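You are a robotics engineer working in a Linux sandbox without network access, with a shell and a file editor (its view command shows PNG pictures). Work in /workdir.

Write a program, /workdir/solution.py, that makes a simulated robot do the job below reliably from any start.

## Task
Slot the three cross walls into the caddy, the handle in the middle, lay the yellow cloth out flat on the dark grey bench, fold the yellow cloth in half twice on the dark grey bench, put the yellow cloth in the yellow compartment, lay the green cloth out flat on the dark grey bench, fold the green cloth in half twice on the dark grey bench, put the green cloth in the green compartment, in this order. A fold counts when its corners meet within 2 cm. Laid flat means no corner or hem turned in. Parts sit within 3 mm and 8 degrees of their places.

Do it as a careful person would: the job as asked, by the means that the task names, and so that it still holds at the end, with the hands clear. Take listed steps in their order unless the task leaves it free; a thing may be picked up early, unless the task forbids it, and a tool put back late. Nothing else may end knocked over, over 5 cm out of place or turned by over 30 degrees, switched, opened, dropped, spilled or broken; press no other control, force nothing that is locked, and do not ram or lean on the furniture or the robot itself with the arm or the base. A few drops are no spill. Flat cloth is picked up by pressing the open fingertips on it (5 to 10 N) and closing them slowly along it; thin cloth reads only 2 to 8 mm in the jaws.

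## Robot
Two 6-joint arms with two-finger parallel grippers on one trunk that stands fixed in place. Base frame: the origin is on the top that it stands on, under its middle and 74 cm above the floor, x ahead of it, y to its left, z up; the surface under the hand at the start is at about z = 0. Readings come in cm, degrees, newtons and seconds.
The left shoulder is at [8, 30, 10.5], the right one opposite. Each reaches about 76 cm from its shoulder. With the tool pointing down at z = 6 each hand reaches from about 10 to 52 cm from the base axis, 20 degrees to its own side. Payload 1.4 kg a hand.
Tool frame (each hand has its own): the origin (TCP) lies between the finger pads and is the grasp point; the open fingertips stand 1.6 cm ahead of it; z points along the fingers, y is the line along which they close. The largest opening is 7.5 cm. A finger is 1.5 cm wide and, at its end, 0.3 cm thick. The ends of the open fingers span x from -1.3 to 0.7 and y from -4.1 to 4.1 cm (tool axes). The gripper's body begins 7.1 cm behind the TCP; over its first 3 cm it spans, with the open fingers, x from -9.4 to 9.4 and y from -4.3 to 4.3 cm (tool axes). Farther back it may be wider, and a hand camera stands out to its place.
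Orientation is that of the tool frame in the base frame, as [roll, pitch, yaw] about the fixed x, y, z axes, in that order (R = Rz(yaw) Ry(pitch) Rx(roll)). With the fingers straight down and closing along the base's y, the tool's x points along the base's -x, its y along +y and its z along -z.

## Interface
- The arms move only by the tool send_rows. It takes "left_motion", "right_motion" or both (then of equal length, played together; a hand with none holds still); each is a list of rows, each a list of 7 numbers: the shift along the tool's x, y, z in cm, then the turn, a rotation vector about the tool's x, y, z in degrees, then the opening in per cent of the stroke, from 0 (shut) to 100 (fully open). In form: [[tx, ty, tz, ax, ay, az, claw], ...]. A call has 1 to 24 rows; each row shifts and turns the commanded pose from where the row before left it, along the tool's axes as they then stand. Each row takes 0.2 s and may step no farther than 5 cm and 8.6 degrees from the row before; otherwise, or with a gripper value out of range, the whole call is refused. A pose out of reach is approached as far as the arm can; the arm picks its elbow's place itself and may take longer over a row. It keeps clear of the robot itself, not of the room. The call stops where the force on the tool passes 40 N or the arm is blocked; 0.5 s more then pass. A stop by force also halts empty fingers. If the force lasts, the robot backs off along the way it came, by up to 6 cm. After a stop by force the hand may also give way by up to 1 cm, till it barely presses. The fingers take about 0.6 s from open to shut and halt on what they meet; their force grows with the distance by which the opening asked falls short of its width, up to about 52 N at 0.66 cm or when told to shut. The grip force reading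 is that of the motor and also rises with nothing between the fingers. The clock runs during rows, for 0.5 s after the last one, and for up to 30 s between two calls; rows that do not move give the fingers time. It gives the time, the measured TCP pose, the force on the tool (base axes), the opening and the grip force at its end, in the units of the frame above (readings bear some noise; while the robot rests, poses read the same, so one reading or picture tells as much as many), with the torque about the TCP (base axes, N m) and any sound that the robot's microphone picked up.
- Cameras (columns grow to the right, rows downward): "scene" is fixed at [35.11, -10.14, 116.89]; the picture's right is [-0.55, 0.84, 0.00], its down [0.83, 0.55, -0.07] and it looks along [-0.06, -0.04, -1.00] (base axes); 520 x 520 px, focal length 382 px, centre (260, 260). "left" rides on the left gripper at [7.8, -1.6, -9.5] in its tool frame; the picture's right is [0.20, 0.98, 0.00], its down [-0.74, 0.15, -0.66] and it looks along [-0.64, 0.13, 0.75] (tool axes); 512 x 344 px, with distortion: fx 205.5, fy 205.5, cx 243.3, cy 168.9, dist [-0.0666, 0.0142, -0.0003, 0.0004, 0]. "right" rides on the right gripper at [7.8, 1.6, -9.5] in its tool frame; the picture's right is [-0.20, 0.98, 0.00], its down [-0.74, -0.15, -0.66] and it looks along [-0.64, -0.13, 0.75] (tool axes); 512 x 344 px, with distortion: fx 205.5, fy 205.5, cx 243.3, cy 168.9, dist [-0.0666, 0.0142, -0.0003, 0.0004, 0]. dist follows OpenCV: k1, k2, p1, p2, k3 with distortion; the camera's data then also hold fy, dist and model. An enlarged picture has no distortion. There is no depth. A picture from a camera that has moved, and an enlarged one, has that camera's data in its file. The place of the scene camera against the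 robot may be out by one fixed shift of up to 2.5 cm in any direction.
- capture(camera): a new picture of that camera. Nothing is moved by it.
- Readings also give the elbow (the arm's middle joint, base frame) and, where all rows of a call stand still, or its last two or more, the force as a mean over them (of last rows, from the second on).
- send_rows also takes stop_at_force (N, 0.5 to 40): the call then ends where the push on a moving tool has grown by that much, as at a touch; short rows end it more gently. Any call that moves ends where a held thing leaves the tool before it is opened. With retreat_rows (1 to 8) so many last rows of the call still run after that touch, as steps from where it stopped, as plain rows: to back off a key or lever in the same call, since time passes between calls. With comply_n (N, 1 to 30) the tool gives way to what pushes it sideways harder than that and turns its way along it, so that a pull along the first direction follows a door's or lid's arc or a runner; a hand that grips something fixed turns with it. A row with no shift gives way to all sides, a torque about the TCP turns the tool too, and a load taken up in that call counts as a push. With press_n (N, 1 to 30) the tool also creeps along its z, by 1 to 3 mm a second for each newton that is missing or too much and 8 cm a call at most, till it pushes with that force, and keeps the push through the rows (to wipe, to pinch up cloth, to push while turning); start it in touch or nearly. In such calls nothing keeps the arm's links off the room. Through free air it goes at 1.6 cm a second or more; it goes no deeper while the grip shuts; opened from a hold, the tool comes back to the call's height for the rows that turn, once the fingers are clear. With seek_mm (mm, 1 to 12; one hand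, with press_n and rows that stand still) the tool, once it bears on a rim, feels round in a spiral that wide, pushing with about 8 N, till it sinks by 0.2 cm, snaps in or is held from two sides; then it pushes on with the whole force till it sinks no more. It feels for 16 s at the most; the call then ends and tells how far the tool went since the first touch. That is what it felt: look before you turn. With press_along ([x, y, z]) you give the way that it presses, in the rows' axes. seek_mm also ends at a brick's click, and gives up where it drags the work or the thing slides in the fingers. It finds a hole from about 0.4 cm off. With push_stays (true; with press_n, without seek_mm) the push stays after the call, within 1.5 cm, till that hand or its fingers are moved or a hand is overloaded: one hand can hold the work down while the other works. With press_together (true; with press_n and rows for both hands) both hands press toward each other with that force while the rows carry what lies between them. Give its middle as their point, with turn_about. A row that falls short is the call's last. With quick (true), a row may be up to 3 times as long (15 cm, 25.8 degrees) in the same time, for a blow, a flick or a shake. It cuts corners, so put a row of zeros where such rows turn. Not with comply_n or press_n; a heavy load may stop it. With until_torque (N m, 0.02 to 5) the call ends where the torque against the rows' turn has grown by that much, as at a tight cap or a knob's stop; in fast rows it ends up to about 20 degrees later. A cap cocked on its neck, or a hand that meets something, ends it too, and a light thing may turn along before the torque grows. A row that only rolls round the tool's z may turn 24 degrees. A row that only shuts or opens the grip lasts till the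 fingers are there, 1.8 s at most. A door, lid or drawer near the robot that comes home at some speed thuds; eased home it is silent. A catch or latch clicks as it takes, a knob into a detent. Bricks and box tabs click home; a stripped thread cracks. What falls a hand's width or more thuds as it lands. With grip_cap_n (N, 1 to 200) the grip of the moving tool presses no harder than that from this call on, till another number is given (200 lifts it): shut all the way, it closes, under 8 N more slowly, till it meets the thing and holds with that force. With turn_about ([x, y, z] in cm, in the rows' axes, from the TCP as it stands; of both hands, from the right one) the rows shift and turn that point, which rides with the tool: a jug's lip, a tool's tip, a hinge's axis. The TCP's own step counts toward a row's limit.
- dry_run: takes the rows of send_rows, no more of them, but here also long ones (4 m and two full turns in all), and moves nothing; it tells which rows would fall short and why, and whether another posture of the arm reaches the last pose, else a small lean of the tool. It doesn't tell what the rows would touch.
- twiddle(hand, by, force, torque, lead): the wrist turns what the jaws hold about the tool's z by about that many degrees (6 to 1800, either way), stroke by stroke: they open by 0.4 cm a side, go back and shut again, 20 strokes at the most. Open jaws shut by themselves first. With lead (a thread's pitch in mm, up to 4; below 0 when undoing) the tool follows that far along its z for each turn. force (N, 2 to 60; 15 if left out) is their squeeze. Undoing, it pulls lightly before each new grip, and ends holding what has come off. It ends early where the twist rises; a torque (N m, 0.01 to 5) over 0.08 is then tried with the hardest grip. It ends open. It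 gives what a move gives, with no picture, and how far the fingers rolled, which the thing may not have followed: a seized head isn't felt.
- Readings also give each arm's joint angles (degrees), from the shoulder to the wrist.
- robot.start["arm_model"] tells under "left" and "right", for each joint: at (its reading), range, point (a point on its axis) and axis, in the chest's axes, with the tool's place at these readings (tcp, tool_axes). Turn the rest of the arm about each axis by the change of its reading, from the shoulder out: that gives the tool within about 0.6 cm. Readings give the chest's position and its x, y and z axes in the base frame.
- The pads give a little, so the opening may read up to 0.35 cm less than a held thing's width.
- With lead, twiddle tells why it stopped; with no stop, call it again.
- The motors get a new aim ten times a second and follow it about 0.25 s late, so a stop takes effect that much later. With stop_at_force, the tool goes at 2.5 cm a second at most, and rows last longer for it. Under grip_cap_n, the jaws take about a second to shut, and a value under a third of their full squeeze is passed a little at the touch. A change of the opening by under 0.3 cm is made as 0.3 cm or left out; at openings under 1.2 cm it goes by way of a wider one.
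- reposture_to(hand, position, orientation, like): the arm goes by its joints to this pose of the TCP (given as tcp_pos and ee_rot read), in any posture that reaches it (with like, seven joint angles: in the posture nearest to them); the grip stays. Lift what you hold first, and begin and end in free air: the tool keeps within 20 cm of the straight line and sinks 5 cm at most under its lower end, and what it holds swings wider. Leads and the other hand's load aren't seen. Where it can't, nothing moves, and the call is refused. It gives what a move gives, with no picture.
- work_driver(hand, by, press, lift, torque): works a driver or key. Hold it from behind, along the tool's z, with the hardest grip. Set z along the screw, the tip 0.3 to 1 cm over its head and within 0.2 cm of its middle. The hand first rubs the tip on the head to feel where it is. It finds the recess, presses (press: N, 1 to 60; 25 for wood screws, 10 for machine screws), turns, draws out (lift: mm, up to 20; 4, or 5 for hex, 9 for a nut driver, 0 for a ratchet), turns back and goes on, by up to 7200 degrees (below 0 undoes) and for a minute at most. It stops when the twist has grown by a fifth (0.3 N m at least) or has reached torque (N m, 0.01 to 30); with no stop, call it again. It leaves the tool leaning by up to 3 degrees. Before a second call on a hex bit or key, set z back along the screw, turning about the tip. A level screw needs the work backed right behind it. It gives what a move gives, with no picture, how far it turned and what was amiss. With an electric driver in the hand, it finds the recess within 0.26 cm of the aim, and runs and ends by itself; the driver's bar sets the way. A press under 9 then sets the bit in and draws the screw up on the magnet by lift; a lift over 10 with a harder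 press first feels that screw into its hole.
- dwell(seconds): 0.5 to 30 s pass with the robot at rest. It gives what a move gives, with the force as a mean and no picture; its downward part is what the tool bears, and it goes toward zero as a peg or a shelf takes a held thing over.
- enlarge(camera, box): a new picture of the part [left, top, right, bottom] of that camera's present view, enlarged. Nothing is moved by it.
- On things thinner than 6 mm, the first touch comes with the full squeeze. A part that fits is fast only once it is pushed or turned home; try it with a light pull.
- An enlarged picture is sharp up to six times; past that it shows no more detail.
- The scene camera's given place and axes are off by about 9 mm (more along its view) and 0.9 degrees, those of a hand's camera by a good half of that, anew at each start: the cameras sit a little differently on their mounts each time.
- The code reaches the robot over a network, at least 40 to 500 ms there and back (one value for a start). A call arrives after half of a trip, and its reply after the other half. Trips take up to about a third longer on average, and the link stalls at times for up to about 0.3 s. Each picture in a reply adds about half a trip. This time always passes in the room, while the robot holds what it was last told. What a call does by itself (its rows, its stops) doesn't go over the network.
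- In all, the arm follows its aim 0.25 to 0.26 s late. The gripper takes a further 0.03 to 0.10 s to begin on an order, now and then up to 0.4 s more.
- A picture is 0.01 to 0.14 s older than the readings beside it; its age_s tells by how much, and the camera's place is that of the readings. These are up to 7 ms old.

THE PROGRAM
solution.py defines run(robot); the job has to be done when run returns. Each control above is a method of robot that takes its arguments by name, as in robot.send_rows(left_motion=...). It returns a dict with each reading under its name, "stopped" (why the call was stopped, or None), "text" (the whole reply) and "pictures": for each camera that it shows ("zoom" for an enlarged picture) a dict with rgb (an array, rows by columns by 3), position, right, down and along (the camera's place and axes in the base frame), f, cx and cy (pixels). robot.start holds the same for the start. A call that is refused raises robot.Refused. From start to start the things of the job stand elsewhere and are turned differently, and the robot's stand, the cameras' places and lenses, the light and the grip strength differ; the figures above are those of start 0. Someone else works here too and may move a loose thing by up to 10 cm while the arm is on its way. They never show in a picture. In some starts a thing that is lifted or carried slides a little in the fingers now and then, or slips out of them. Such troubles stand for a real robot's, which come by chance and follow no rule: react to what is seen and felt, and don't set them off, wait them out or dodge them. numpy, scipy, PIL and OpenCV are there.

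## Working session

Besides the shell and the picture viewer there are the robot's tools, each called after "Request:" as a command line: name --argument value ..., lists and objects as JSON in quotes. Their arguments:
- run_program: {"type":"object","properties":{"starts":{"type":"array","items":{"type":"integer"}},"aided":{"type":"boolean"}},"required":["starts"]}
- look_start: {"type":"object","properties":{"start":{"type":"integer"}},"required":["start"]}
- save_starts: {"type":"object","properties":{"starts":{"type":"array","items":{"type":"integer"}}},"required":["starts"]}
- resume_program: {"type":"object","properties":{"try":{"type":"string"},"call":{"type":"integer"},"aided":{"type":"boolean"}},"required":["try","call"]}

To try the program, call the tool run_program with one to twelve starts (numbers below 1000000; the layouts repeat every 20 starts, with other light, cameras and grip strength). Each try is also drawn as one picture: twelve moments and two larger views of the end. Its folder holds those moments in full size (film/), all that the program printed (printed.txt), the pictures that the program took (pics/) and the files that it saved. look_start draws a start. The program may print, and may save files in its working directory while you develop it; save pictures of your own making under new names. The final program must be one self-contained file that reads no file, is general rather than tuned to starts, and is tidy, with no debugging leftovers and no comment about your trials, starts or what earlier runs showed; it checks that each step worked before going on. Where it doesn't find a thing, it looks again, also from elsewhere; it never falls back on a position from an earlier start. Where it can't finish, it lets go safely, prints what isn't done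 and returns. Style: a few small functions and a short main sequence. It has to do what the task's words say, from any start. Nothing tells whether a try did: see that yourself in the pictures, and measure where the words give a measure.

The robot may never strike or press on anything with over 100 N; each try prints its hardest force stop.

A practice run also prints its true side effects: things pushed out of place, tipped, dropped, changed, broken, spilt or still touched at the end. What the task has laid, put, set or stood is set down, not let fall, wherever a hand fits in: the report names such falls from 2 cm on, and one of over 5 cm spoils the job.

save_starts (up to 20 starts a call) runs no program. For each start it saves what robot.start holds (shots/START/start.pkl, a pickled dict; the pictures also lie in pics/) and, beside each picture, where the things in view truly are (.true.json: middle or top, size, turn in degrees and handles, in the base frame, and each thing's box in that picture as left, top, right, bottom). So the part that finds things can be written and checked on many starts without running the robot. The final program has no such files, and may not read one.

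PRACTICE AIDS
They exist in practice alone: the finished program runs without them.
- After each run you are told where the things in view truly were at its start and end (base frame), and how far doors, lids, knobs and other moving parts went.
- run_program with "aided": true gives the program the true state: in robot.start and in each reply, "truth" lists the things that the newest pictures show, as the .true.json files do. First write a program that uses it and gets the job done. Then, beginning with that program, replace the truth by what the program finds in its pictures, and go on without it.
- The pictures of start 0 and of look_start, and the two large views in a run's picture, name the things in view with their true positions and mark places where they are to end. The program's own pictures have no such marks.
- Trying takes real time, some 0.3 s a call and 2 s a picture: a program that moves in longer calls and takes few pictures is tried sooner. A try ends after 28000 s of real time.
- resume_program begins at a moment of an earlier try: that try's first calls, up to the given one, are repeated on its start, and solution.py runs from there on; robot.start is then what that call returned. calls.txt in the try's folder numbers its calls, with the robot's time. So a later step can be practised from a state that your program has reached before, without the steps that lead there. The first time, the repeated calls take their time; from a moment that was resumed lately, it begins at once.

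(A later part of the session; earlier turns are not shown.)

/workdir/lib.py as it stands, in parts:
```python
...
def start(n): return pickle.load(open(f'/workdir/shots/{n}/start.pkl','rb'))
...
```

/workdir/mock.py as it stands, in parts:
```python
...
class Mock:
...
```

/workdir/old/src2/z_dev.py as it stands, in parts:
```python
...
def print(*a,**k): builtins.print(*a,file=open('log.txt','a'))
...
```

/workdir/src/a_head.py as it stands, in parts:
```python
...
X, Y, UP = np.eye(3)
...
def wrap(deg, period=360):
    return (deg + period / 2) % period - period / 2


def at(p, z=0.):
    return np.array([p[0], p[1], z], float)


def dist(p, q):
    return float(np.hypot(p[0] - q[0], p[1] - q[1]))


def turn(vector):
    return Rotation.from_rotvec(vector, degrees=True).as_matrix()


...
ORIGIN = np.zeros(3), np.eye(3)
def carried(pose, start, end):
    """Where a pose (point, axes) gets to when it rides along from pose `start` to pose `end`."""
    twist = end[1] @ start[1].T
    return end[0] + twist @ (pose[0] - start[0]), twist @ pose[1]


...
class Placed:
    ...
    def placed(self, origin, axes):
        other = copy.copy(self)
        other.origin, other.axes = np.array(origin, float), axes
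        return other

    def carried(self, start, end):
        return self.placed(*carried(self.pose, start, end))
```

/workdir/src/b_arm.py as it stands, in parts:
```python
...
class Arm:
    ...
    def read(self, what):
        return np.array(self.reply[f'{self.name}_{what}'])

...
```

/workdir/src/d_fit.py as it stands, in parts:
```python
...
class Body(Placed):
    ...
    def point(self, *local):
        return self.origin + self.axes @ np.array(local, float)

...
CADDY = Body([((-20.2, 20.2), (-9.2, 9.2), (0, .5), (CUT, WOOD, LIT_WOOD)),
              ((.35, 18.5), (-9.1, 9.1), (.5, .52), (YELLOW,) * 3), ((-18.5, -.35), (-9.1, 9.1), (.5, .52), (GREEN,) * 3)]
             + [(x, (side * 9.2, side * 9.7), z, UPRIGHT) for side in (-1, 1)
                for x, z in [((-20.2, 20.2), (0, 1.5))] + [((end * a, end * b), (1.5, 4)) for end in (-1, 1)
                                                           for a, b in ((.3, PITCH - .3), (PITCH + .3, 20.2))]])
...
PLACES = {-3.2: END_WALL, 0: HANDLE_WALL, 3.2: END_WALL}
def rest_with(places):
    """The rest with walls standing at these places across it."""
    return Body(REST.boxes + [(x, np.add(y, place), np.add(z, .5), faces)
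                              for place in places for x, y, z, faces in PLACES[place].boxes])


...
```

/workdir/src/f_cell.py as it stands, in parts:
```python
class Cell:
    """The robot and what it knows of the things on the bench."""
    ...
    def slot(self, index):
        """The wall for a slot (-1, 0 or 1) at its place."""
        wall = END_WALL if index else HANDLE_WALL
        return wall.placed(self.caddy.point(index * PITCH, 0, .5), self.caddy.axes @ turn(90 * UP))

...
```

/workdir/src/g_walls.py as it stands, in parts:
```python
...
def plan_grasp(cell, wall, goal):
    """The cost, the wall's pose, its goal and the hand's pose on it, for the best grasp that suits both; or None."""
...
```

```bash
cd /workdir; cat src/d_fit.py src/e_calibrate.py src/f_cell.py
```

```text
# ---------------------------------------------------------------- finding the plywood parts

BENCH, WOOD, LIT_WOOD, CUT, YELLOW, GREEN, HIDDEN = range(7)
COLOURS = np.array([[120, 117, 125], [140, 110, 55], [220, 180, 105], [62, 44, 38], [220, 178, 50], [85, 145, 85], [0, 0, 0.]])
CONTRAST = np.array([[.25, .25, .25], [1, -1, 0], [.5, .5, -1]]).T
PITCH = 18.8
SEEN = .17  # the share of its edges that a picture must show of a thing


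class Body(Placed):
    """A thing made of boxes (x, y and z range, and what its x, y and z faces show)."""

    def __init__(self, boxes):
        self.boxes, (self.origin, self.axes) = boxes, ORIGIN
        spans = np.sort(np.array([box[:3] for box in boxes], float))
        self.low, self.high, self.faces = spans[..., 0], spans[..., 1], np.array([box[3] for box in boxes])

    def point(self, *local):
        return self.origin + self.axes @ np.array(local, float)

    def corners(self):
        return np.array([self.point(*p) for p in itertools.product(*zip(self.low.min(0), self.high.max(0)))])

    def gap(self, point):
        local = (point - self.origin) @ self.axes
        return np.linalg.norm(local - np.clip(local, self.low, self.high), axis=1).min()

    def cast(self, origin, rays):
        """How far each ray goes to this body, and what it meets there."""
        start, rays = (origin - self.origin) @ self.axes, (rays @ self.axes)[:, None] + 1e-9
        a, b = (self.low - start) / rays, (self.high - start) / rays
        near = np.minimum(a, b)
        depth = np.where((near.max(-1) < np.maximum(a, b).min(-1)) & (near.max(-1) > 0), near.max(-1), np.inf)
        box, each = depth.argmin(1), np.arange(len(depth))
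        return depth[each, box], self.faces[box, near[each, box].argmax(-1)]

    def edges(self, step):
        """Points along all box edges, and the edges' directions."""
        points, ways = [], []
        for low, high in zip(self.low, self.high):
            for k in range(3):
                count = int(round((high[k] - low[k]) / step))
                spans = [(low[i], high[i]) if high[i] - low[i] > .05 else (high[i],) for i in range(3)]
                spans[k] = low[k] + (np.arange(count) + .5) / max(count, 1) * (high[k] - low[k])
                grid = np.stack(np.meshgrid(*spans), -1).reshape(-1, 3)
                points.append(grid)
                ways.append(np.tile(np.eye(3)[k], (len(grid), 1)))
        return self.origin + np.concatenate(points) @ self.axes.T, np.concatenate(ways) @ self.axes.T


UPRIGHT = (CUT, WOOD, CUT)
CADDY = Body([((-20.2, 20.2), (-9.2, 9.2), (0, .5), (CUT, WOOD, LIT_WOOD)),
              ((.35, 18.5), (-9.1, 9.1), (.5, .52), (YELLOW,) * 3), ((-18.5, -.35), (-9.1, 9.1), (.5, .52), (GREEN,) * 3)]
             + [(x, (side * 9.2, side * 9.7), z, UPRIGHT) for side in (-1, 1)
                for x, z in [((-20.2, 20.2), (0, 1.5))] + [((end * a, end * b), (1.5, 4)) for end in (-1, 1)
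                                                           for a, b in ((.3, PITCH - .3), (PITCH + .3, 20.2))]])
END_WALL = Body([((-9.1, 9.1), (-.25, .25), (0, 1), UPRIGHT), ((-10.1, 10.1), (-.25, .25), (1, 3.5), UPRIGHT)])
HANDLE_WALL = Body(END_WALL.boxes + [((-3.45, 3.45), (-.25, .25), (5.3, 6.2), (HIDDEN, WOOD, CUT)),
                                     ((-4.2, 4.2), (-.25, .25), (3.5, 4.4), (HIDDEN, WOOD, CUT))]
                   + [((side * 2.6, side * 3.7), (-.25, .25), (4.4, 5.3), (HIDDEN, WOOD, HIDDEN)) for side in (-1, 1)])
REST = Body([((-5.6, 5.6), (-4.3, 4.3), (0, .5), (CUT, CUT, WOOD))]
            + [((side * 4, side * 5.6), (-4.3, 4.3), (.5, 1.5), (WOOD, WOOD, WOOD)) for side in (-1, 1)])
PLACES = {-3.2: END_WALL, 0: HANDLE_WALL, 3.2: END_WALL}


def rest_with(places):
    """The rest with walls standing at these places across it."""
    return Body(REST.boxes + [(x, np.add(y, place), np.add(z, .5), faces)
                              for place in places for x, y, z, faces in PLACES[place].boxes])


def hand_of(arm):
    """The gripper, as something that hides what is behind it."""
    half = arm.width / 2
    return Body([((back, .9), (side * (half - .1), side * (half + thick)), z, (HIDDEN,) * 3) for side in (-1, 1)
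                 for back, thick, z in ((-1.5, .9, (-2, .2)), (-2.2, 1.5, (-4.5, -2)), (-4, 2.6, (-9, -4.5)))]
                + [((-4.5, 1.5), (-5.5, 5.5), (-20, -8.5), (HIDDEN,) * 3)]).placed(*arm.pose)


def outline(view, body, others, step):
    """The edge points of `body` that show: points, pixels, normals in the picture and the change of colour there."""
    points, ways = body.edges(step)
    pixels = view.pixels(points)
    along = view.pixels(points + .05 * ways) - pixels
    normals = along[:, ::-1] * [1, -1] / (np.linalg.norm(along, axis=1, keepdims=True) + 1e-9)
    depth = (points - view.origin) @ view.axes[:, 2]
    keep = view.holds(pixels, 3) & (depth > 2)
    points, pixels, normals, depth = points[keep], pixels[keep], normals[keep], depth[keep]
    seen, near = [], []
    for side in (-.3, .3):
        rays = view.rays(pixels + side * normals)
        ranges, faces = np.array([b.cast(view.origin, rays) for b in (body, *others)]).transpose(1, 0, 2)
        near.append(ranges.min(0))
        seen.append(np.where(np.isinf(near[-1]), BENCH, faces[ranges.argmin(0), np.arange(len(rays))]).astype(int))
    keep = (seen[0] != seen[1]) & (np.maximum(*seen) < HIDDEN) & (abs(np.minimum(*near) - depth) < .25)
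    before, after = COLOURS[seen[0][keep]], COLOURS[seen[1][keep]]
    change = (after - before) @ CONTRAST / (before + after).mean(1, keepdims=True) * 2
    return points[keep], pixels[keep], normals[keep], change


def edge_strength(view, pixels, normals, change, offsets, blur):
    """How well the picture shows each expected edge at each offset along its normal."""
    image = view.rgb.astype(np.float32)
    spots = (pixels[:, None] + offsets[:, None] * normals[:, None]).astype(np.float32)
    profiles = cv2.remap(cv2.GaussianBlur(image, (0, 0), .5), spots[..., 0], spots[..., 1], cv2.INTER_CUBIC,
                         borderMode=cv2.BORDER_REPLICATE)
    spacing = offsets[1] - offsets[0]
    light = ndimage.gaussian_filter1d(profiles.mean(-1), 6 * blur / spacing, axis=1) + 10
    slope = ndimage.gaussian_filter1d(profiles, blur / spacing, axis=1, order=1) @ CONTRAST / (light[..., None] * spacing)
    size = np.linalg.norm(change, axis=1)
    match = np.einsum('nlk,nk->nl', slope, change / size[:, None])
    match -= .5 * np.sqrt(np.maximum((slope ** 2).sum(-1) - match ** 2, 0))
    return np.tanh(np.maximum(match, 0) * 2.5 * (blur + 1) / size[:, None])


def freedoms(pivot, shifts=(), turns=()):
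    """Ways in which a body may be off, one usual error each: rows of (turn in radians, shift of the base's origin)."""
    return np.array([np.r_[0, 0, 0, shift] for shift in shifts]
                    + [np.r_[np.radians(t), np.cross(pivot, np.radians(t))] for t in turns])


def fit(view, body, ways, others=(), step=.6):
    """Move `body` in the given ways till its edges lie on those in the picture; gives it and the share found."""
    rng, amounts, spread = np.random.default_rng(0), np.zeros(len(ways)), np.eye(len(ways))
    for blur in (5, 2.5, 1.2, .8, .8):
        points, pixels, normals, change = outline(view, body, others, step * (2 if blur > 2 else 1))
        if len(points) < 12:
            return body, 0.
        motion = np.cross(ways[:, None, :3], points) + ways[:, None, 3:]
        slopes = ((view.pixels(points + .01 * motion) - pixels) * normals).sum(-1) / .01
        offsets = np.arange(-24, 24.1) * blur / 2
        strength, each = edge_strength(view, pixels, normals, change, offsets, blur), np.arange(len(points))
        move = np.zeros(len(ways))
        if blur > 1:
            wide = ndimage.gaussian_filter1d(strength, 1.5, axis=1)
            wide[:, [0, -1]] = 0
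            spread = np.linalg.inv(np.eye(len(ways)) / 2 + slopes @ slopes.T / len(points) / (6 * blur) ** 2)
            for _ in range(10):
                tries = rng.multivariate_normal(move, spread, 500)
                score = wide[each, np.clip(np.rint(tries @ slopes * 2 / blur) + 24, 0, 48).astype(int)].mean(1)
                elite = tries[np.argsort(-score + .003 * ((tries + amounts) ** 2).sum(1))[:40]]
                move, spread = elite.mean(0), .8 * np.cov(elite.T) + .2 * spread
        for width in (2 * blur, 1.3 * blur, blur):
            pull = strength ** 3 * np.exp(-.5 * ((offsets - (move @ slopes)[:, None]) / (2 * width)) ** 2)
            peak = np.clip(pull.argmax(1), 3, 45)[:, None] + np.arange(-3, 4)
            mass = strength[each[:, None], peak] ** 4 + 1e-12
            found = (mass * offsets[peak]).sum(1) / mass.sum(1)
            weight = np.minimum(strength[each, peak[:, 3]] * 2, 1) ** 2 / (1 + ((found - move @ slopes) / width) ** 2) ** 2
            information = (slopes * weight) @ slopes.T / (2 * blur ** 2)
            move = np.linalg.solve(information + np.eye(len(ways)), (slopes * weight) @ found / (2 * blur ** 2) - amounts)
        amounts += move
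        twist = move @ ways
        rotation, middle = Rotation.from_rotvec(twist[:3]).as_matrix(), points.mean(0)
        body = body.placed(middle + np.cross(twist[:3], middle) + twist[3:] + rotation @ (body.origin - middle),
                           rotation @ body.axes)
    return body, float(weight.mean())


def on_bench(body, shift, turn_by, rise=0., tilt=0.):
    """The ways in which a thing that stands on the bench may seem to be off."""
    return freedoms(body.origin, np.diag([shift, shift, rise]), np.diag([tilt, tilt, turn_by]))


def upright(body):
    return body.placed(at(body.origin), turn(bearing(body.axes[:, 0]) * UP))


def tints(view):
    """How yellow, how green and how brown each pixel is, from 0 to 1."""
    r, g, b = cv2.GaussianBlur(view.rgb.astype(np.float32), (0, 0), .7).transpose(2, 0, 1)
    warm, green = (np.minimum(r, g) - b) / (np.maximum(r, g) + 20), (g - np.maximum(r, b)) / (g + 20)
    return {'yellow': np.clip((warm - .2) / .12, 0, 1) * (r > .92 * g) * (g > .68 * r),
            'green': np.clip((green - .06) / .08, 0, 1),
            'brown': np.clip(((r - b) / (r + 20) - .1) / .1, 0, 1) * (r > g)}


def ground_grid(low, high, cell, z=0.):
    x, y = np.meshgrid(np.arange(low[0], high[0], cell), np.arange(low[1], high[1], cell), indexing='ij')
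    return np.stack([x, y, np.full_like(x, z)], -1)


def within(local, half_x, half_y, middle_x=0.):
    return 1. * (abs(local[..., 0] - middle_x) < half_x) * (abs(local[..., 1]) < half_y)


def best_match(grid, maps, pattern, reach, angles):
    """The place, turn and score at which `pattern` (a weight for each map, from a thing's own x and y) fits best."""
    cell = grid[1, 0, 0] - grid[0, 0, 0]
    reach = round(reach / cell) * cell
    around, found = ground_grid((-reach, -reach), (reach + cell / 2,) * 2, cell), []
    for angle in angles:
        weights = pattern(around @ turn(angle * UP))
        score = sum(cv2.filter2D(np.float32(m), -1, np.float32(w), borderType=cv2.BORDER_CONSTANT) for m, w in zip(maps, weights))
        spot = np.unravel_index(score.argmax(), score.shape)
        found.append((score[spot] / np.maximum(weights, 0).sum(), angle, spot))
    score, angle, spot = max(found)
    return at(grid[spot]), angle, score


def spot_caddy(view):
    """The caddy's rough place, from its two coloured floors."""
    def pattern(local):
        ring = within(local, 25, 14.5) - within(local, 21.5, 11)
        return [within(local, 9, 9, side * PITCH / 2) - ring for side in (1, -1)]

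    grid, tint = ground_grid((-15, -45), (65, 45), 1, .5), tints(view)
    place, angle, score = best_match(grid, [view.sample(grid, tint[c]) for c in ('yellow', 'green')], pattern, 29, range(0, 360, 6))
    return CADDY.placed(place, turn(angle * UP)) if score > .4 else None


def spot_rest(view, caddy, walls):
    """The rest, in which walls stand at these places, or None."""
    def pattern(local):
        def footprint(extra):
            return np.max([within(local, 5.6 + extra, 4.3 + extra)]
                          + [within(local - y * Y, 10.1 + extra, .7 + extra) for y in walls], 0)
        return [footprint(0) - .7 * (footprint(4) - footprint(1.5))]

    grid, tint = ground_grid((-15, -60), (60, 15), .5, 1.5), tints(view)
    cloth = ndimage.binary_dilation(ndimage.binary_opening(view.sample(grid, tint['yellow']) > .5, np.ones((19, 19))), iterations=12)
    brown = view.sample(grid, tint['brown']) * ~cloth * (1 - within((grid - caddy.origin) @ caddy.axes, 21, 10.5))
    for _ in range(4):
        place, angle, _ = best_match(grid, [brown], pattern, 17, range(-90, 90, 5))
        rest = rest_with(walls).placed(place, turn(angle * UP))
        rest, share = fit(view, rest, on_bench(rest, 1, 5), [caddy])
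        if share > SEEN:
            return rest
        brown *= np.linalg.norm(grid - place, axis=-1) > 9
    return None


# ---------------------------------------------------------------- measuring the robot's own errors

FINGER_ENDS = np.array([[.5, -3.95, 0], [.5, 3.95, 0]])
USUAL_ERROR = np.array([.3, .25, .3, 2.2, 2, 2.5, .8, .8, .25, .5, .35, .5, .35, .35, .35])


def finger_apex(image, guess):
    """The pixel of the dark fingertip that stands up near `guess` in a grey picture, or None."""
    scale, reach = 4, 30
    patch = cv2.warpAffine(image, np.c_[scale * np.eye(2), scale * (reach - guess)], (2 * scale * reach,) * 2, flags=cv2.INTER_CUBIC)
    patch = cv2.GaussianBlur(patch, (0, 0), 2)
    dark, light = np.percentile(patch[-60:], 12), np.percentile(patch[:120], 30)
    for _ in range(2):
        labels, count = ndimage.label(patch < (dark + light) / 2)
        rows, columns = np.nonzero(labels == 1 + np.argmax(np.bincount(labels[-1], minlength=count + 2)[1:]))
        if len(rows) < 500 or rows.min() < 20 or light < 1.2 * dark:
            return None
        top, middle = rows.min(), int(columns[rows < rows.min() + 5].mean())
        light = np.median(patch[top - 16:top - 8, max(middle - 10, 0):middle + 10])
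    apex = np.array([columns[rows < top + 5].mean(), top]) / scale + guess - reach
    return apex if dist(apex, guess) < 24 else None


def fingertips(arm, views):
    """The pixels of the open fingertips; blending the pictures evens out what lies behind them."""
    greys = np.float32([view.rgb.max(-1) for view in (arm.eye, *views)])
    found = [[apex for image in (greys.max(0), greys.mean(0), greys[0]) if (apex := finger_apex(image, guess)) is not None]
             for guess in arm.eye.pixels(FINGER_ENDS)]
    if not all(found):
        raise Lost(f'the {arm.name} camera does not show the fingertips')
    return np.array([np.median(apexes, axis=0) for apexes in found])


class Sighting:
    """Where one hand picture shows the caddy."""

    def __init__(self, arm, view, caddy):
        self.arm, self.view, view = arm, view, mounted(arm, view)
        body, self.share = fit(view, caddy, freedoms(view.origin, 1.8 * np.eye(3), 3 * np.eye(3)), [hand_of(arm)])
        self.seen = carried(body.pose, view.pose, ORIGIN)

    def misfit(self, caddy):
        """How far the picture is from what the arm's errors and the caddy's place predict, in usual errors."""
        pose = self.arm.true(reading_of(self.arm, self.view))
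        tip, axes = carried(pose, carried(self.seen, ORIGIN, mounted(self.arm, self.view).pose), caddy.pose)
        return np.r_[(tip - pose[0]) / .15, turn_of(axes @ pose[1].T) / .3] * (self.share > .25)


def solve_errors(arms, sightings, caddy):
    """Set the arms' errors to those that explain the sightings best; gives the caddy and each sighting's misfit."""
    tips = {arm: fingertips(arm, [s.view for s in sightings if s.arm is arm]) for arm in arms}

    def apply(x):
        for arm, error in zip(arms, x[3:].reshape(len(arms), -1)):
            arm.error = error * USUAL_ERROR
        return caddy.placed(caddy.origin + at(x), turn(x[2] * UP) @ caddy.axes)

    def misfits(x):
        body = apply(x)
        off = np.concatenate([s.misfit(body) for s in sightings]
                             + [np.ravel(true_eye(arm).pixels(FINGER_ENDS) - tips[arm]) / .4 for arm in arms])
        return np.r_[off / (1 + (off / 2) ** 2) ** .25, x[:3] / 5, x[3:]]

    caddy = apply(optimize.least_squares(misfits, np.zeros(3 + 15 * len(arms)), ftol=1e-4).x)
    return caddy, [abs(s.misfit(caddy)).max() if s.share > .25 else np.inf for s in sightings]


class Cell:
    """The robot and what it knows of the things on the bench."""

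    def __init__(self, robot):
        self.robot = robot
        self.arms = self.left, self.right = Arm(robot, 'left'), Arm(robot, 'right')
        self.scene = self.given = View(robot.start['pictures']['scene'])
        self.caddy = self.rest = None
        self.waiting, self.slotted = list(PLACES), []  # the walls in the rest and in the caddy

    def overhead(self, points=None):
        """A new picture from the scene camera, enlarged round the points."""
        view = capture(self.robot, 'scene') if points is None else enlarge(self.robot, 'scene', self.scene, points)
        return view.carried(self.given.pose, self.scene.pose)

    def stand_aside(self, right=-65., left=-5., radius=25.):
        """Draw the hands in toward these bearings from their bases."""
        drive({arm: arm.route(*arm.reaching(at(arm.base + radius * heading(angle), 14), (5, 0, 0)), 13)
               for arm, angle in zip(self.arms, (left, right))})

    def slot(self, index):
        """The wall for a slot (-1, 0 or 1) at its place."""
        wall = END_WALL if index else HANDLE_WALL
        return wall.placed(self.caddy.point(index * PITCH, 0, .5), self.caddy.axes @ turn(90 * UP))

    def screens(self):
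        """What may hide a thing from a camera."""
        return [hand_of(arm) for arm in self.arms] + [self.slot(index) for index in self.slotted]

    def locate(self, view, body, others=(), shift=1., turn_by=2.5):
        """The thing on the bench where this picture shows it."""
        found, share = fit(view, body, on_bench(body, shift, turn_by, .25, .4), [*self.screens(), *others])
        note(f'   locate share {share:.2f} moved {found.origin - body.origin} {turn_of(found.axes @ body.axes.T)}')  # dev
        keep(view, [found], self.screens() + list(others))  # dev
        if share < SEEN:
            raise Lost('a part is not where it was')
        return found

    def search(self, what, spot):
        """What `spot` finds in a scene picture, with the arms out of the way here or there."""
        for right, left in ((-65, -5), (-100, 30), (10, -5)):
            self.stand_aside(right, left)
            found = spot(self.overhead())
            if found is not None:
                return found
        raise Trouble(f'{what} was not found')

    def find_caddy(self):
        rough = self.search('the caddy', spot_caddy)
        self.caddy = upright(self.locate(self.overhead(rough.corners()), rough, turn_by=4))

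    def find_rest(self):
        self.rest = self.search('the wall rest', lambda view: spot_rest(view, self.caddy, self.waiting))


def survey(cell):
    """Measure, on the caddy, how far the arms and the cameras are off."""
    for attempt in range(3):
        rough = (attempt == 0 and spot_caddy(cell.scene)) or cell.search('the caddy', spot_caddy)
        rough, _ = fit(cell.overhead() if attempt else cell.scene, rough, on_bench(rough, 1.5, 3, 2, .6))
        seen, share = fit(cell.overhead(rough.corners()), rough, on_bench(rough, .4, 1, 1.5, .6))
        sightings = []
        for toward, lean in ((115, 15), (80, 40), (40, 10)):
            drive({arm: arm.route(*viewpoint(arm, seen.edges(6)[0], lambda way: -abs(wrap(bearing(way) + arm.side * toward)) / 60,
                                             [lean]), 13) for arm in cell.arms})
            sightings += [Sighting(arm, capture(cell.robot, arm.name), upright(seen)) for arm in cell.arms]
        cell.caddy, misfits = solve_errors(cell.arms, sightings, upright(seen))
        note(f'survey share {share:.2f} {A(*[s.share for s in sightings])} misfits {A(*misfits)} caddy {cell.caddy.origin} {turn_of(cell.caddy.axes)[2]:.2f}')  # dev
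        for arm in cell.arms:
            arm.aim = arm.pose
            note(f'   {arm.name} {arm.error}')  # dev
        if share > SEEN and sorted(misfits)[-2] < 4:
            cell.scene = cell.scene.carried(seen.pose, cell.caddy.pose)
            return
    raise Trouble('the cameras do not agree on the caddy')
```

```bash
cd /workdir; cat src/h_cloth.py src/z_dev.py; cat mock.py; cat lg.sh; cat ed.py
```

```text
# ---------------------------------------------------------------- seeing the cloths

SIDE, CELL = 28.2, .2
DIAGONALS = np.array([[1, 1, 0], [-1, 1, 0], [-1, -1, 0], [1, -1, 0.]])


class Patch(Placed):
    """A cloth's outline, with the rectangle round it, whose x lies within 45 degrees of `toward`."""

    def __init__(self, points, toward):
        self.points, self.area = points, len(points) * CELL ** 2
        middle, _, angle = cv2.minAreaRect(np.float32(points[:, :2]))
        self.angle = toward + wrap(angle - toward, 90)
        self.origin, self.axes = at(middle), turn(self.angle * UP)
        local = (points - self.origin) @ self.axes
        self.size = np.ptp(local, axis=0)[:2] + CELL
        reach = local @ DIAGONALS.T
        self.corners = np.array([points[r > r.max() - CELL].mean(0) for r in reach.T]) + CELL / 2 * DIAGONALS @ self.axes.T

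    def chord(self, point, way):
        """Where the line through `point` along `way` enters and leaves the cloth."""
        along = (self.points - point)[abs((self.points - point) @ np.cross(UP, way)) < 1] @ way
        return point + along.min() * way, point + along.max() * way


def cloth_patch(cell, view, colour, toward):
    """The largest patch of this colour on the bench, or None."""
    grid = ground_grid((-25, -102), (62, 2), CELL, .15)
    mask = view.sample(grid, tints(view)[colour]) > .5
    for body in (cell.caddy, cell.rest):
        mask &= ~within((grid - body.origin) @ body.axes, *(body.high.max(0)[:2] + 1.2)).astype(bool)
    labels, count = ndimage.label(ndimage.binary_opening(mask, iterations=2))
    sizes = np.bincount(labels.ravel(), minlength=2)[1:]
    if sizes.max() * CELL ** 2 < 40:
        return None
    return Patch(at([0, 0], -.15) + grid[ndimage.binary_fill_holes(labels == 1 + sizes.argmax())], toward)


def see_cloth(cell, colour, expected, toward=0.):
    """The cloth from above, with the arms out of the way of the place where it is expected."""
    for _ in range(3):
        if expected[1] < -42:
            cell.stand_aside(right=35, radius=36)
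        else:
            cell.stand_aside()
        around = expected + 24 * DIAGONALS
        view = cell.overhead(None if expected[1] < -42 else around)
        patch = cloth_patch(cell, view, colour, toward) or cloth_patch(cell, cell.overhead(), colour, toward)
        if patch is None:
            expected = at([30, -85 - expected[1]])
        elif (patch.origin[1] < -42) == (expected[1] < -42):
            note(f'  see {colour} at {patch.origin[:2]} {patch.angle:.1f} size {patch.size} area {patch.area:.0f} {true_cloth(cell, colour, patch)}')  # dev
            keep_patch(view, patch)  # dev
            return patch
        else:
            expected = patch.origin
    raise Trouble(f'the {colour} cloth was not found')


# ---------------------------------------------------------------- handling the cloths

PRESS, RUN = 8., 21.


def least_lean(arm, stops):
    """The least lean at which the hand reaches all stops (point, yaw), or None."""
    return next((lean for lean in range(0, 41, 5) if all(arm.margin(p, tool(yaw, lean)) > 7 for p, yaw in stops)), None)


def bear(arms, force):
    """Let the hands, which touch the bench, bear straight down with this force."""
    rows = {arm: [] for arm in arms}
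    for arm in arms:
        for arm.push in np.linspace(arm.push, force, 5)[1:]:
            rows[arm] += arm.rows([(*arm.aim, arm.opening)])
    send(rows)


def press(spots):
    """Bring open fingertips down on the bench at a pose for each arm, till both fingers of each hand bear."""
    drive({arm: [raised(pose, 1.5)] for arm, pose in spots.items()}, step=2)
    settle(*spots, within=.15, tries=2)
    drive({arm: [pose] for arm, pose in spots.items()}, step=.5)
    for arm in spots: log(arm, 'touch')  # dev
    bear(spots, PRESS)
    rolls, last = dict.fromkeys(spots, 1.2), dict.fromkeys(spots, 0.)
    for _ in range(6):
        plans = {}
        for arm in spots:
            (tip, axes), axis = arm.aim, unit(np.cross(UP, arm.aim[1][:, 1]))
            moment, lack = arm.read('moment') @ axis, PRESS - arm.read('wrist_force')[2]
            log(arm, f'level {moment:.2f} push {arm.push:.1f}')  # dev
            roll = np.sign(moment) * (abs(moment) > .016 * arm.opening and rolls[arm] > .4)
            rolls[arm] /= 2 if roll * last[arm] < 0 else 1
            if roll or lack > 2.5:
                arm.push = min(arm.push + np.clip(lack / 3, 0, 1.5), 1.6 * PRESS)
                plans[arm], last[arm] = [(tip - .03 * UP, turn(roll * rolls[arm] * axis) @ axes)], roll or last[arm]
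        if not plans:
            break
        drive(plans)


def gather(arms):
    """Shut the fingers slowly along the bench."""
    send({arm: [[0] * 6 + [100 * opening / STROKE] for opening in (*np.linspace(arm.opening, 1.3, 7)[1:], 0)] for arm in arms})
    for arm in arms:
        arm.opening = 0
        log(arm, 'pinched')  # dev


class Ridge:
    """A line across a cloth, which the left hand holds at its start and the right hand at its end."""

    def __init__(self, cell, start, end, stances, opening):
        self.arms, self.middle, self.angle, self.opening = cell.arms, (start + end) / 2, bearing(end - start), opening
        self.hands = [(-arm.side * dist(start, end) / 2 * X + abs(lean) / 90 * UP, tool(yaw, lean))
                      for arm, (yaw, lean) in zip(self.arms, stances)]

    def poses(self, middle, angle, tilt=0., apart=0.):
        """The hands' poses with the ridge at this place and angle, tilted the way it is laid down."""
        frame = middle, turn(angle * UP) @ turn(tilt * X)
        return {arm: carried((tip - arm.side * apart * X, axes), ORIGIN, frame) for arm, (tip, axes) in zip(self.arms, self.hands)}

    def move(self, *stops, opening=None, **how):
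        poses = [self.poses(*stop) for stop in stops]
        drive({arm: [(*pose[arm], opening) for pose in poses] for arm in self.arms}, **how)

    def pinch(self):
        over = self.poses(self.middle + 8 * UP, self.angle, apart=4)
        drive({arm: arm.route(*arm.reaching(pose[0], arm.attitude(*pose)), 10, self.opening) for arm, pose in over.items()})
        press(self.poses(self.middle, self.angle))
        gather(self.arms)
        for arm, (tip, _) in zip(self.arms, self.hands):
            tip[0] = (arm.pose[0] - self.middle) @ heading(self.angle)
        bear(self.arms, 0)

    def lay(self, end, angle, tilts, *lift, over=0.):
        """Lift the ridge by these stops till the cloth hangs, draw its hem along toward `end`, lay it down and let go."""
        way, hang = heading(angle - 90), (SIDE - self.opening) / 2 + .5
        stops = [(end - back * way + (height + over * back / RUN) * UP, angle, tilts[1] + (tilts[0] - tilts[1]) * back / RUN)
                 for back, height in ((RUN, hang + 3.2), (RUN - 1.5, hang + 1.4), (10, hang - 1.5), (1.5, 2.4), (0, 1.2))]
        self.move((self.middle + 2.5 * UP, self.angle), *lift, stops[0], step=1.5, spin=4)
        for arm in self.arms: log(arm, 'hung'); keep_image(look(arm).rgb, 'h')  # dev
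        note('   hung', true_cloth(cell_of(self), DEV['colour']))  # dev
        self.move(*stops[1:], step=1.2)
        for arm in self.arms: log(arm, 'laid'); keep_image(look(arm).rgb, 'l')  # dev
        note('   laid', true_cloth(cell_of(self), DEV['colour']))  # dev
        back = np.sin(np.radians(tilts[1])) * way + np.cos(np.radians(tilts[1])) * UP
        self.move((end + 1.6 * UP, angle, tilts[1]), opening=2.2, grip=.8)
        self.move((end + 1.6 * UP + 3.5 * back, angle, tilts[1]), (end + 3.5 * back + 7 * UP, angle, tilts[1] / 2, 3), step=1.2, spin=4)


def fold_place(cell):
    return at([cell.right.base[0] + 26, cell.caddy.origin[1] - 18 - SIDE / 2])


def trail(patch, grip, path):
    """How far a cloth turns that is drawn along `path` by the point `grip`, given from its middle."""
    turned = 0.
    for step in np.diff(path, axis=0):
        turned += np.degrees(np.cross(turn(turned * UP) @ grip, step)[2] / (patch.size @ patch.size / 14 + grip @ grip))
    return turned


def slide(cell, patch, goal, angle):
    """Draw the cloth to the goal by a fingertip, pressed on where that turns it to `angle` on the way."""
    arm, way, found = cell.right, unit(goal - patch.origin), []
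    for x, y, quarter in itertools.product(np.linspace(-11, 11, 23), np.linspace(-11, 11, 23), (-90, 0, 90)):
        grip, by = patch.axes @ [x, y, 0], wrap(angle - patch.angle, 90) + quarter
        path = np.linspace(patch.origin + grip, goal + turn(by * UP) @ grip, 10)
        if grip @ way > 3 and abs(by) < 60 and all(19 < dist(p, arm.base) < 58 for p in path):
            found.append((abs(trail(patch, grip, path) - by) + abs(by) / 5 - grip @ way, len(found), path, by))
    if not found:
        raise Trouble('the cloth is out of reach')
    _, _, path, by = min(found)
    note(f' slide {patch.origin} -> {goal} by {by:.0f} cost {min(found)[0]:.0f} path {path[0]} {path[-1]}')  # dev
    yaw = bearing(path.mean(0) - arm.base)
    poses = [arm.reaching(p, arm.attitude(p, tool(yaw + turned))) for p, turned in zip(path, np.linspace(-by / 2, by / 2, 10))]
    arm.move(*arm.route(*raised(poses[0], 2), 9, 0))
    arm.move(poses[0], step=.8)
    bear([arm], 4)
    log(arm, 'on')  # dev
    arm.move(*poses[1:], step=1.8)
    log(arm, 'slid')  # dev
    bear([arm], 0)
    arm.move((at(arm.pose[0], 6),), step=2)


def lay_flat(cell, colour):
    """Bring the cloth, flat and square, to where both hands reach it."""
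    goal, expected = fold_place(cell), at([25, -62])
    for _ in range(5):
        patch = see_cloth(cell, colour, expected)
        if dist(patch.origin, goal) < 3.5 and -20 < patch.angle < 4:
            return patch
        expected = goal if patch.origin[0] > goal[0] - 6 else at([goal[0], patch.origin[1] + 4])
        slide(cell, patch, expected, -8)
    raise Trouble(f'the {colour} cloth could not be laid flat')


def fold_once(cell, colour, patch):
    left, right = patch.corners[:2].mean(0), patch.corners[2:].mean(0)
    across = unit(right - left)
    start, end = patch.chord(left, across)
    lean = max(least_lean(cell.left, [(start + 2 * across + 2.5 * UP, bearing(across))]), 10)
    ridge = Ridge(cell, start + 2 * across, end - 2 * across, [(0, lean), (180, 10)], 5.5)
    place = at([cell.right.base[0] + 22, cell.caddy.origin[1] - 24.5])
    note(f' fold once {start} {end} lean {lean}')  # dev
    ridge.pinch()
    ridge.lay(place, -125, (54, 15), (ridge.middle + [2, 0, 13], ridge.angle, 25))
    return see_cloth(cell, colour, patch.origin, -35)


def fold_twice(cell, colour, patch):
    a, b = patch.corners[[0, 3]]
    across = np.cross(unit(a - b), UP)
    start, end = patch.chord((a + b) / 2, across)
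    ridge = Ridge(cell, start + 1.8 * across, end - 2.1 * across, [(0, 30), (0, -20)], 7 if DEV['v'] & 2 else 5.5)
    place = at([cell.right.base[0] + 27, cell.caddy.origin[1] - 30]) if DEV['v'] & 1 else at([cell.right.base[0] + 22, cell.caddy.origin[1] - 26])
    note(f' fold twice {start} {end}')  # dev
    ridge.pinch()
    ridge.lay(place, -90, (50, 55) if DEV['v'] & 1 else (30, 25), (ridge.middle + [0, 1.5, 6], ridge.angle - 15, 8), (ridge.middle + [3, 3, 14], ridge.angle - 35, 20))
    return see_cloth(cell, colour, patch.origin)


def put_in(cell, colour, patch):
    start, end = patch.corners[1:3]
    across = unit(end - start)
    nose = patch.chord(patch.origin, np.cross(UP, across))[0]
    ridge = Ridge(cell, *[nose + .3 * np.cross(UP, across) + side * 5.6 * across for side in (-1, 1)], [(0, 22), (180, 37)], 5.5)
    middle = cell.caddy.point((1 if colour == 'yellow' else -1) * PITCH / 2, 0, .5)
    angle = wrap(bearing(cell.caddy.axes[:, 0]), 180) - 90
    place = middle + 5.3 * heading(angle - 90)
    note(f' put in {ridge.middle} {ridge.angle} -> {place} {angle}')  # dev
    ridge.pinch()
    ridge.lay(place + UP * (DEV['v'] & 1), angle, (25, 25) if DEV['v'] & 1 else (20, 8), (ridge.middle + [5, 0, 8], ridge.angle, 12), (ridge.middle + [9, 2, 16], ridge.angle, 15),
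              (at([place[0] + RUN, -12], 18), angle, 20), (place + [RUN, 0, 18], angle, 20), over=2)
import time, pickle, builtins, traceback
np.set_printoptions(precision=2, suppress=True, linewidth=200)
T0=time.time(); DEV={'n':0,'truth':{},'t':0,'calls':0}
def note(*a): builtins.print(*a,file=open('log.txt','a'))
def A(*v): return np.array(v,float)
class Spy:
    def __init__(s,robot): s.r=robot; s.start=robot.start; s.Refused=robot.Refused; s.see(robot.start)
    def see(s,r):
        if r.get('truth') is not None and r.get('pictures'): DEV['truth']=r['truth']
        DEV['t']=r.get('t',DEV['t'])
    def __getattr__(s,k):
        def f(**kw):
            DEV['calls']+=1
            r=getattr(s.r,k)(**kw); s.see(r)
            if r.get('stopped'): note('   STOP',DEV['calls'],str(r['stopped'])[:150])
            if 'out of reach' in r.get('text',''): note('   TEXT',DEV['calls'],[l[:500] for l in r['text'].split('\n') if 'reach' in l])
            return r
        return f
def log(a,what=''):
    p,R=a.pose
    note(f"  {what} {a.name[0]} t={DEV['t']} c={DEV['calls']} real={time.time()-T0:.0f} tip={p} d={p-a.aim[0]} dR={turn_of(R@a.aim[1].T).round(1)} F={a.read('wrist_force')} w={a.width}")
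def things(name): return [t for t in DEV['truth'] if t['name']==name]
def true_wall(cell,goal):
    W=things('end wall')+things('handle wall'); C=things('cloth caddy')
    if not W or not C: return None
    w=min(W,key=lambda t:dist(t['centre'],goal.origin)); c=C[0]; R=turn(wrap(c['yaw']-90,180)*UP)
    d=(A(*w['centre'])-at(c['centre']))@R; d[0]=wrap(d[0],PITCH); d[2]-=.5+w['size'][2]/2
    return f"{d} yaw {wrap(w['yaw']-c['yaw'],180):.0f} tilt {w['tilt']} z {w['foot_top_z']} caddy {c['centre'][:2]} {c['yaw']}"
def keep_image(im,tag=''):
    DEV['n']+=1; cv2.imwrite(f"k{DEV['n']:03d}_{DEV['calls']}{tag}.jpg",np.ascontiguousarray(im[...,::-1]))
def keep(v,bodies,others=()):
    im=v.rgb.copy()
    for b in bodies:
        for u in outline(v,b,list(others),.4)[1]:
            x,y=u.round().astype(int); im[y,x]=(255,0,255)
    keep_image(im)
def safe(f,*a,**k):
    try: return f(*a,**k)
    except Trouble as e: note('   TROUBLE',e)
def true_cloth(cell,colour,patch=None):
    T=things(colour+' cloth'); C=things('cloth caddy') or [DEV.get('cad')]
    if not T: return 'unseen'
    c=DEV['cad']=C[0]; t=T[0]
    P=np.array([carried((A(*p),np.eye(3)),(at(c['centre']),turn(wrap(c['yaw']-90,180)*UP)),cell.caddy.pose)[0] for p in t['own_corners']])
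    D=sorted(np.linalg.norm(a-b) for a,b in itertools.combinations(P,2))
    s=f"TRUE open {t['lies_open']} top {t['top_z']} d {A(*D).round(1)} corners {' '.join(str(p.round(1)) for p in P)}"
    if patch is not None and D[0]>20: s+=f" err {A(*[min(dist(p,q) for p in P) for q in patch.corners]).round(1)}"
    return s
def keep_patch(v,patch):
    g=ground_grid(patch.origin-22,patch.origin+22,.11)[::-1,::-1]; im=v.sample(g)
    for c in patch.corners: cv2.circle(im,tuple(int(x) for x in ((g[0,0]-c)[1::-1]/.11)),3,(255,0,255),1)
    keep_image(im,'c')
class _P(pickle.Pickler):
    def persistent_id(s,o):
        if isinstance(o,type) and globals().get(o.__name__) is o: return o.__name__
        if isinstance(o,Spy): return 'ROBOT'
def _new(c): return c.__new__(c)
class _P2(_P):
    def reducer_override(s,o):
        if not isinstance(o,type) and globals().get(type(o).__name__) is type(o): return (object.__new__,(type(o),),o.__dict__)
        return NotImplemented
def mark(cell,name,**extra):
    note(f"## {name} call {DEV['calls']+DEV.get('base',0)} t={DEV['t']}")
    with open(f'cp_{name}.pkl','wb') as f: _P2(f).dump((cell,extra,DEV['calls']+DEV.get('base',0),DEV.get('cad')))
def restore(robot,run,name):
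    spy=Spy(robot)
    class U(pickle.Unpickler):
        def persistent_load(s,k): return spy if k=='ROBOT' else globals()[k]
    import glob
    cell,extra,DEV['base'],DEV['cad']=U(open(f'/workdir/runs/{run}/cp_{name}.pkl','rb')).load()
    for a in cell.arms: a.__dict__.setdefault('push',0.)
    DEV["cell"]=cell; return cell,extra
def cell_of(r): return DEV['cell']
import sys, pickle, json, numpy as np, runpy, copy
from scipy.spatial.transform import Rotation as Rot
class Mock:
    class Refused(Exception): pass
    def __init__(s,n):
        s.start=pickle.load(open(f'shots/{n}/start.pkl','rb')); s.start['truth']=json.load(open(f'shots/{n}/pics/000_scene.true.json'))['things']
        s.r=dict(s.start); s.n=0
    def _rep(s): s.r=dict(s.r); s.r['text']=''; return s.r
    def reposture_to(s,hand,position,orientation,**k):
        s.r=dict(s.r); s.r[hand+'_tcp_pos']=position; s.r[hand+'_ee_rot']=orientation; return s._rep()
    def send_rows(s,left_motion=None,right_motion=None,**k):
        s.r=dict(s.r); json.dumps([left_motion,right_motion,k])
        if left_motion and right_motion: assert len(left_motion)==len(right_motion)
        for h,m in (('left',left_motion),('right',right_motion)):
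            if not m: continue
            assert 1<=len(m)<=24
            p=np.array(s.r[h+'_tcp_pos']); R=Rot.from_euler('xyz',s.r[h+'_ee_rot'],degrees=True)
            for r in m:
                assert np.linalg.norm(r[:3])<=5 and np.linalg.norm(r[3:6])<=8.6, r
                p=p+R.apply(r[:3]); R=R*Rot.from_rotvec(r[3:6],degrees=True)
            s.r[h+'_tcp_pos']=p.tolist(); s.r[h+'_ee_rot']=R.as_euler('xyz',degrees=True).tolist(); s.r[h+'_gripper_width']=max(.2,m[-1][6]*.075)
        s.r['t']=round(s.r['t']+.2*len(left_motion or right_motion)+.8,1)
        return s._rep()
    def capture(s,camera): return s.enlarge(camera,None,camera)
    def dry_run(s,**k): return s._rep()
    def dwell(s,seconds): return s._rep()
    def enlarge(s,camera,box,key='zoom'):
        r=dict(s._rep()); r['pictures']={key:s.start['pictures'][camera]}; return r
if __name__=='__main__':
    import os; g={}; exec(open('solution.py').read(),g); m=Mock(int(sys.argv[1]))
    os.makedirs('/tmp/mock',exist_ok=True); os.chdir('/tmp/mock'); os.system('rm -f *')
    fit0=g['fit']
    g['fit']=lambda v,b,w,o=(),**k: fit0(v,b,w,o,**k) if v.size[0]==v.size[1] else (b,.5)
    g['Arm'].width=property(lambda a: float(a.read('gripper_width')) if a.read('gripper_width')>.25 else type('W',(float,),{'__lt__':lambda s,o:True,'__gt__':lambda s,o:True})(.4))
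    g['solve_errors']=lambda arms,s,c:(c,[1]*6)
    g['run'](m); print(open('log.txt').read()[-int(sys.argv[2]) if len(sys.argv)>2 else -1500:])
# lg.sh RUN STARTS PATTERN [WIDTH]
for s in $2; do echo "--- $s"; grep -v "^  File\|^    [a-z~^]\|^      *[~^]\|Traceback" runs/$1_start$s/log.txt | grep -- "$3" | sed 's/ real=[0-9]*//; s/  */ /g; s/\[ /[/g; s/ \]/]/g' | cut -c1-${4:-200}; done
def sub(f,a,b,n=1):
    f='/workdir/src/'+f
    s=open(f).read(); assert s.count(a)>=1,(f,a); assert n==0 or s.count(a)==1,(f,a,s.count(a)); open(f,'w').write(s.replace(a,b))
def cut(f,a,b,new):
    "replace from the start of a up to the start of b (b=None: to the end)"
    f='/workdir/src/'+f
    s=open(f).read(); i=s.index(a); j=len(s) if b is None else s.index(b,i+1); open(f,'w').write(s[:i]+new+s[j:])
```

```bash
cd /workdir; cat > t22.py <<'E'
import glob,pickle,json,os
src=''.join(open(f).read() for f in sorted(glob.glob('src/[a-z]_*.py')))
exec(src)
from mock import Mock
os.makedirs('/tmp/mock',exist_ok=True)
for n in range(20):
    m=Mock(n); cell=Cell(m)
    T={t['name']:t for t in m.start['truth']}
    c=T['cloth caddy']; cell.caddy=CADDY.placed(at(c['centre']),turn(wrap(c['yaw']-90,180)*UP))
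    r=[t for t in m.start['truth'] if 'rest' in t['name']][0]; w=T['handle wall']
    cell.rest=rest_with(cell.waiting).placed(at(r['centre']),turn(w['yaw']*UP))
    out=[]
    arm=cell.right
    for index,place in ((0,0),(1,3.2),(1,-3.2),(-1,3.2),(-1,-3.2)):
        p=plan_grasp(cell,PLACES[place].placed(cell.rest.point(0,place,.5),cell.rest.axes),cell.slot(index))
        if p is None: out.append('   --------   '); continue
        _,s,e,g=p
        d=dist(arm.eye.carried(ORIGIN,carried(g,ORIGIN,s)).origin,arm.base)
        out.append(f"o{g[0][0]:+.0f} l{np.degrees(np.arcsin(g[1][0,2])):2.0f} d{d:4.1f} ")
    print(n,np.round(r['centre'][:2]),w['yaw'],round(c['centre'][0]),'|',' | '.join(out))
E
python3 t22.py; bash lg.sh 036 4 "" 220 | tail -20
```

```text
0 [ 28. -15.] 165.0 31 | o+0 l15 d22.7  | o-4 l40 d18.4  | o-2 l40 d24.9  | o-2 l 0 d19.9  | o-2 l 0 d25.9 
1 [ 20. -16.] 155.0 31 | o+0 l15 d21.1  | o-2 l40 d19.3  | o-4 l40 d26.0  | o-2 l 0 d22.1  | o-2 l 0 d26.7 
2 [ 31. -23.] 157.0 26 | o+0 l10 d20.6  | o-4 l25 d15.0  | o-4 l25 d21.2  | o-2 l 0 d17.9  | o-2 l 0 d23.3 
3 [ 27. -16.] 162.0 31 | o+0 l15 d22.1  | o-4 l40 d18.2  | o-2 l40 d24.6  | o-2 l 0 d19.2  | o-2 l 0 d25.4 
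4 [ 23. -24.] -143.0 26 |    --------    |    --------    |    --------    | o+0 l 0 d11.9  | o+2 l 0 d11.5 
5 [ 31. -19.] -143.0 26 | o+0 l10 d17.4  | o-4 l25 d13.1  | o+0 l30 d14.2  | o-2 l 0 d18.3  | o-2 l 0 d16.7 
6 [ 27. -20.] 165.0 26 | o+0 l10 d18.7  | o-4 l25 d13.9  | o-4 l25 d20.3  | o-2 l 0 d15.8  | o-2 l 0 d21.6 
7 [ 26. -15.] -145.0 26 | o+0 l10 d15.2  | o+0 l30 d12.3  | o+0 l30 d13.6  | o-2 l 0 d14.7  | o-2 l 0 d15.9 
8 [ 22. -15.] -157.0 26 | o+0 l10 d14.1  | o+2 l35 d11.2  | o-4 l25 d13.3  | o-2 l 0 d12.0  | o-2 l 0 d16.2 
9 [ 23. -15.] -176.0 26 | o+0 l10 d18.1  | o-4 l25 d12.8  | o-4 l25 d19.1  | o-2 l 0 d15.3  | o-2 l 0 d20.8 
10 [ 30. -20.] 174.0 26 | o+0 l10 d19.2  | o-4 l25 d12.9  | o-4 l25 d18.6  | o-2 l 0 d16.8  | o-2 l 0 d21.5 
11 [ 32. -18.] 176.0 31 | o+0 l15 d21.4  | o-4 l40 d14.8  | o-4 l40 d20.6  | o-2 l 0 d19.6  | o-2 l 0 d24.2 
12 [ 30. -25.] -157.0 26 | o+0 l10 d14.6  | o+0 l30 d13.2  | o+0 l30 d11.6  | o-2 l 0 d15.4  | o-2 l 0 d14.0 
13 [ 29. -16.] -151.0 31 | o+0 l15 d16.7  | o-2 l40 d11.8  | o-2 l40 d13.2  | o-2 l 0 d17.1  | o-2 l 0 d18.0 
14 [ 26. -16.] -152.0 26 | o+0 l10 d15.4  | o+0 l30 d12.1  | o+0 l30 d14.3  | o-2 l 0 d14.6  | o-2 l 0 d16.4 
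15 [ 33. -17.] -171.0 31 | o+0 l15 d21.4  | o-4 l40 d14.0  | o-4 l40 d18.1  | o-2 l 0 d20.6  | o-2 l 0 d23.6 
16 [ 34. -15.] 162.0 31 | o+0 l15 d27.4  | o-4 l40 d22.2  |    --------    | o-2 l 0 d24.8  | o-2 l 0 d30.6 
17 [ 25. -14.] 176.0 31 | o+0 l15 d19.9  | o-4 l40 d15.4  | o-4 l40 d21.8  | o-2 l 0 d17.3  | o-2 l 0 d23.2 
18 [ 25. -14.] -172.0 26 | o+0 l10 d19.1  | o-4 l25 d13.1  | o-4 l25 d19.1  | o-2 l 0 d16.5  | o-2 l 0 d21.6 
19 [ 29. -22.] 147.0 26 | o+0 l10 d22.0  | o-4 l25 d18.2  | o-4 l25 d24.6  | o-2 l 0 d18.8  | o-2 l 0 d25.1 
 align off [0.04 0.2 0.11] true [-0.2 0. 4.5] yaw 0 tilt 0 z [5.0, 11.2] caddy [26.0, 5.5] 90.0
 locate share 0.66 moved [-0.06 0.07 0.28] [0.27 0.24 0.11]
 align off [0.2 0.12 0.03] true [0. -0.2 4.6] yaw -1 tilt 0 z [5.0, 11.3] caddy [26.0, 5.5] 90.0
 mouth r t=62.5 c=39 tip=[26.7 7.81 6.27] d=[0.06 0.07 0.05] dR=[0.4 0.1 -0.] F=[2.5 3.2 1.6] w=0.41
 true [0. -0.2 4.6] yaw -1 tilt 0 z [5.0, 11.3] caddy [26.0, 5.5] 90.0 [0. 0. 2.] yaw 0 tilt 1 z [2.3, 8.8] caddy [26.0, 5.5] 90.0
 half down r t=66.0 c=41 tip=[26.72 7.81 5.95] d=[0.08 0.07 0.33] dR=[0.3 -0.2 0.1] F=[2.4 3. 0.9] w=0.41
 shares 0.60 0.45 moved [-0.1 0. -0.06] [-0. -0.13 -0.03]
 half off [0. 0.01 1.73] [0. 0. 1.65] true [0. 0. 1.6] yaw 0 tilt 1 z [2.0, 8.4] caddy [26.0, 5.5] 90.0
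 down r t=70.0 c=43 tip=[26.86 7.82 4.3] d=[0.14 -0.33 0.42] dR=[-0.6 -0.3 -0.1] F=[2.2 4.7 3.] w=0.41
 shares 0.65 0.54 moved [0.36 -0. 0.09] [0. -0.93 0.06]
 home off [0.29 0.01 0.19] [0.29 -0. 0.14] true [-0.1 0.1 0.] yaw 0 tilt 1 z [0.5, 6.8] caddy [26.0, 5.5] 90.0
 released [-0.1 0.1 0.] yaw 0 tilt 1 z [0.5, 6.8] caddy [26.0, 5.5] 90.0
## wall1 call 45 t=73.4
== slot 1 place -3.2 grasp [0. 0. 1.8] lean 35
 locate share 0.68 moved [0.42 -0.35 -0.01] [-0.22 0.06 -0.58]
 before grip r t=82.3 c=50 tip=[25.78 -26.93 2.17] d=[0.07 0.06 -0.13] dR=[0.1 0. -0.1] F=[-2.5 -0.2 -1.9] w=2.62
 gripped r t=83.8 c=51 tip=[25.81 -26.91 2.19] d=[0.09 0.07 -0.1] dR=[0.2 -0. -0.1] F=[-0.2 -0.5 -0.2] w=0.41
 TEXT 53 ["right hand out of reach, approached as far as the arm can: row 3 (row 3: the arm would meet the robot's body; short by 1.2 cm and 0.0 degrees)"]
<run_path>.Stopped: a pose was out of reach
```

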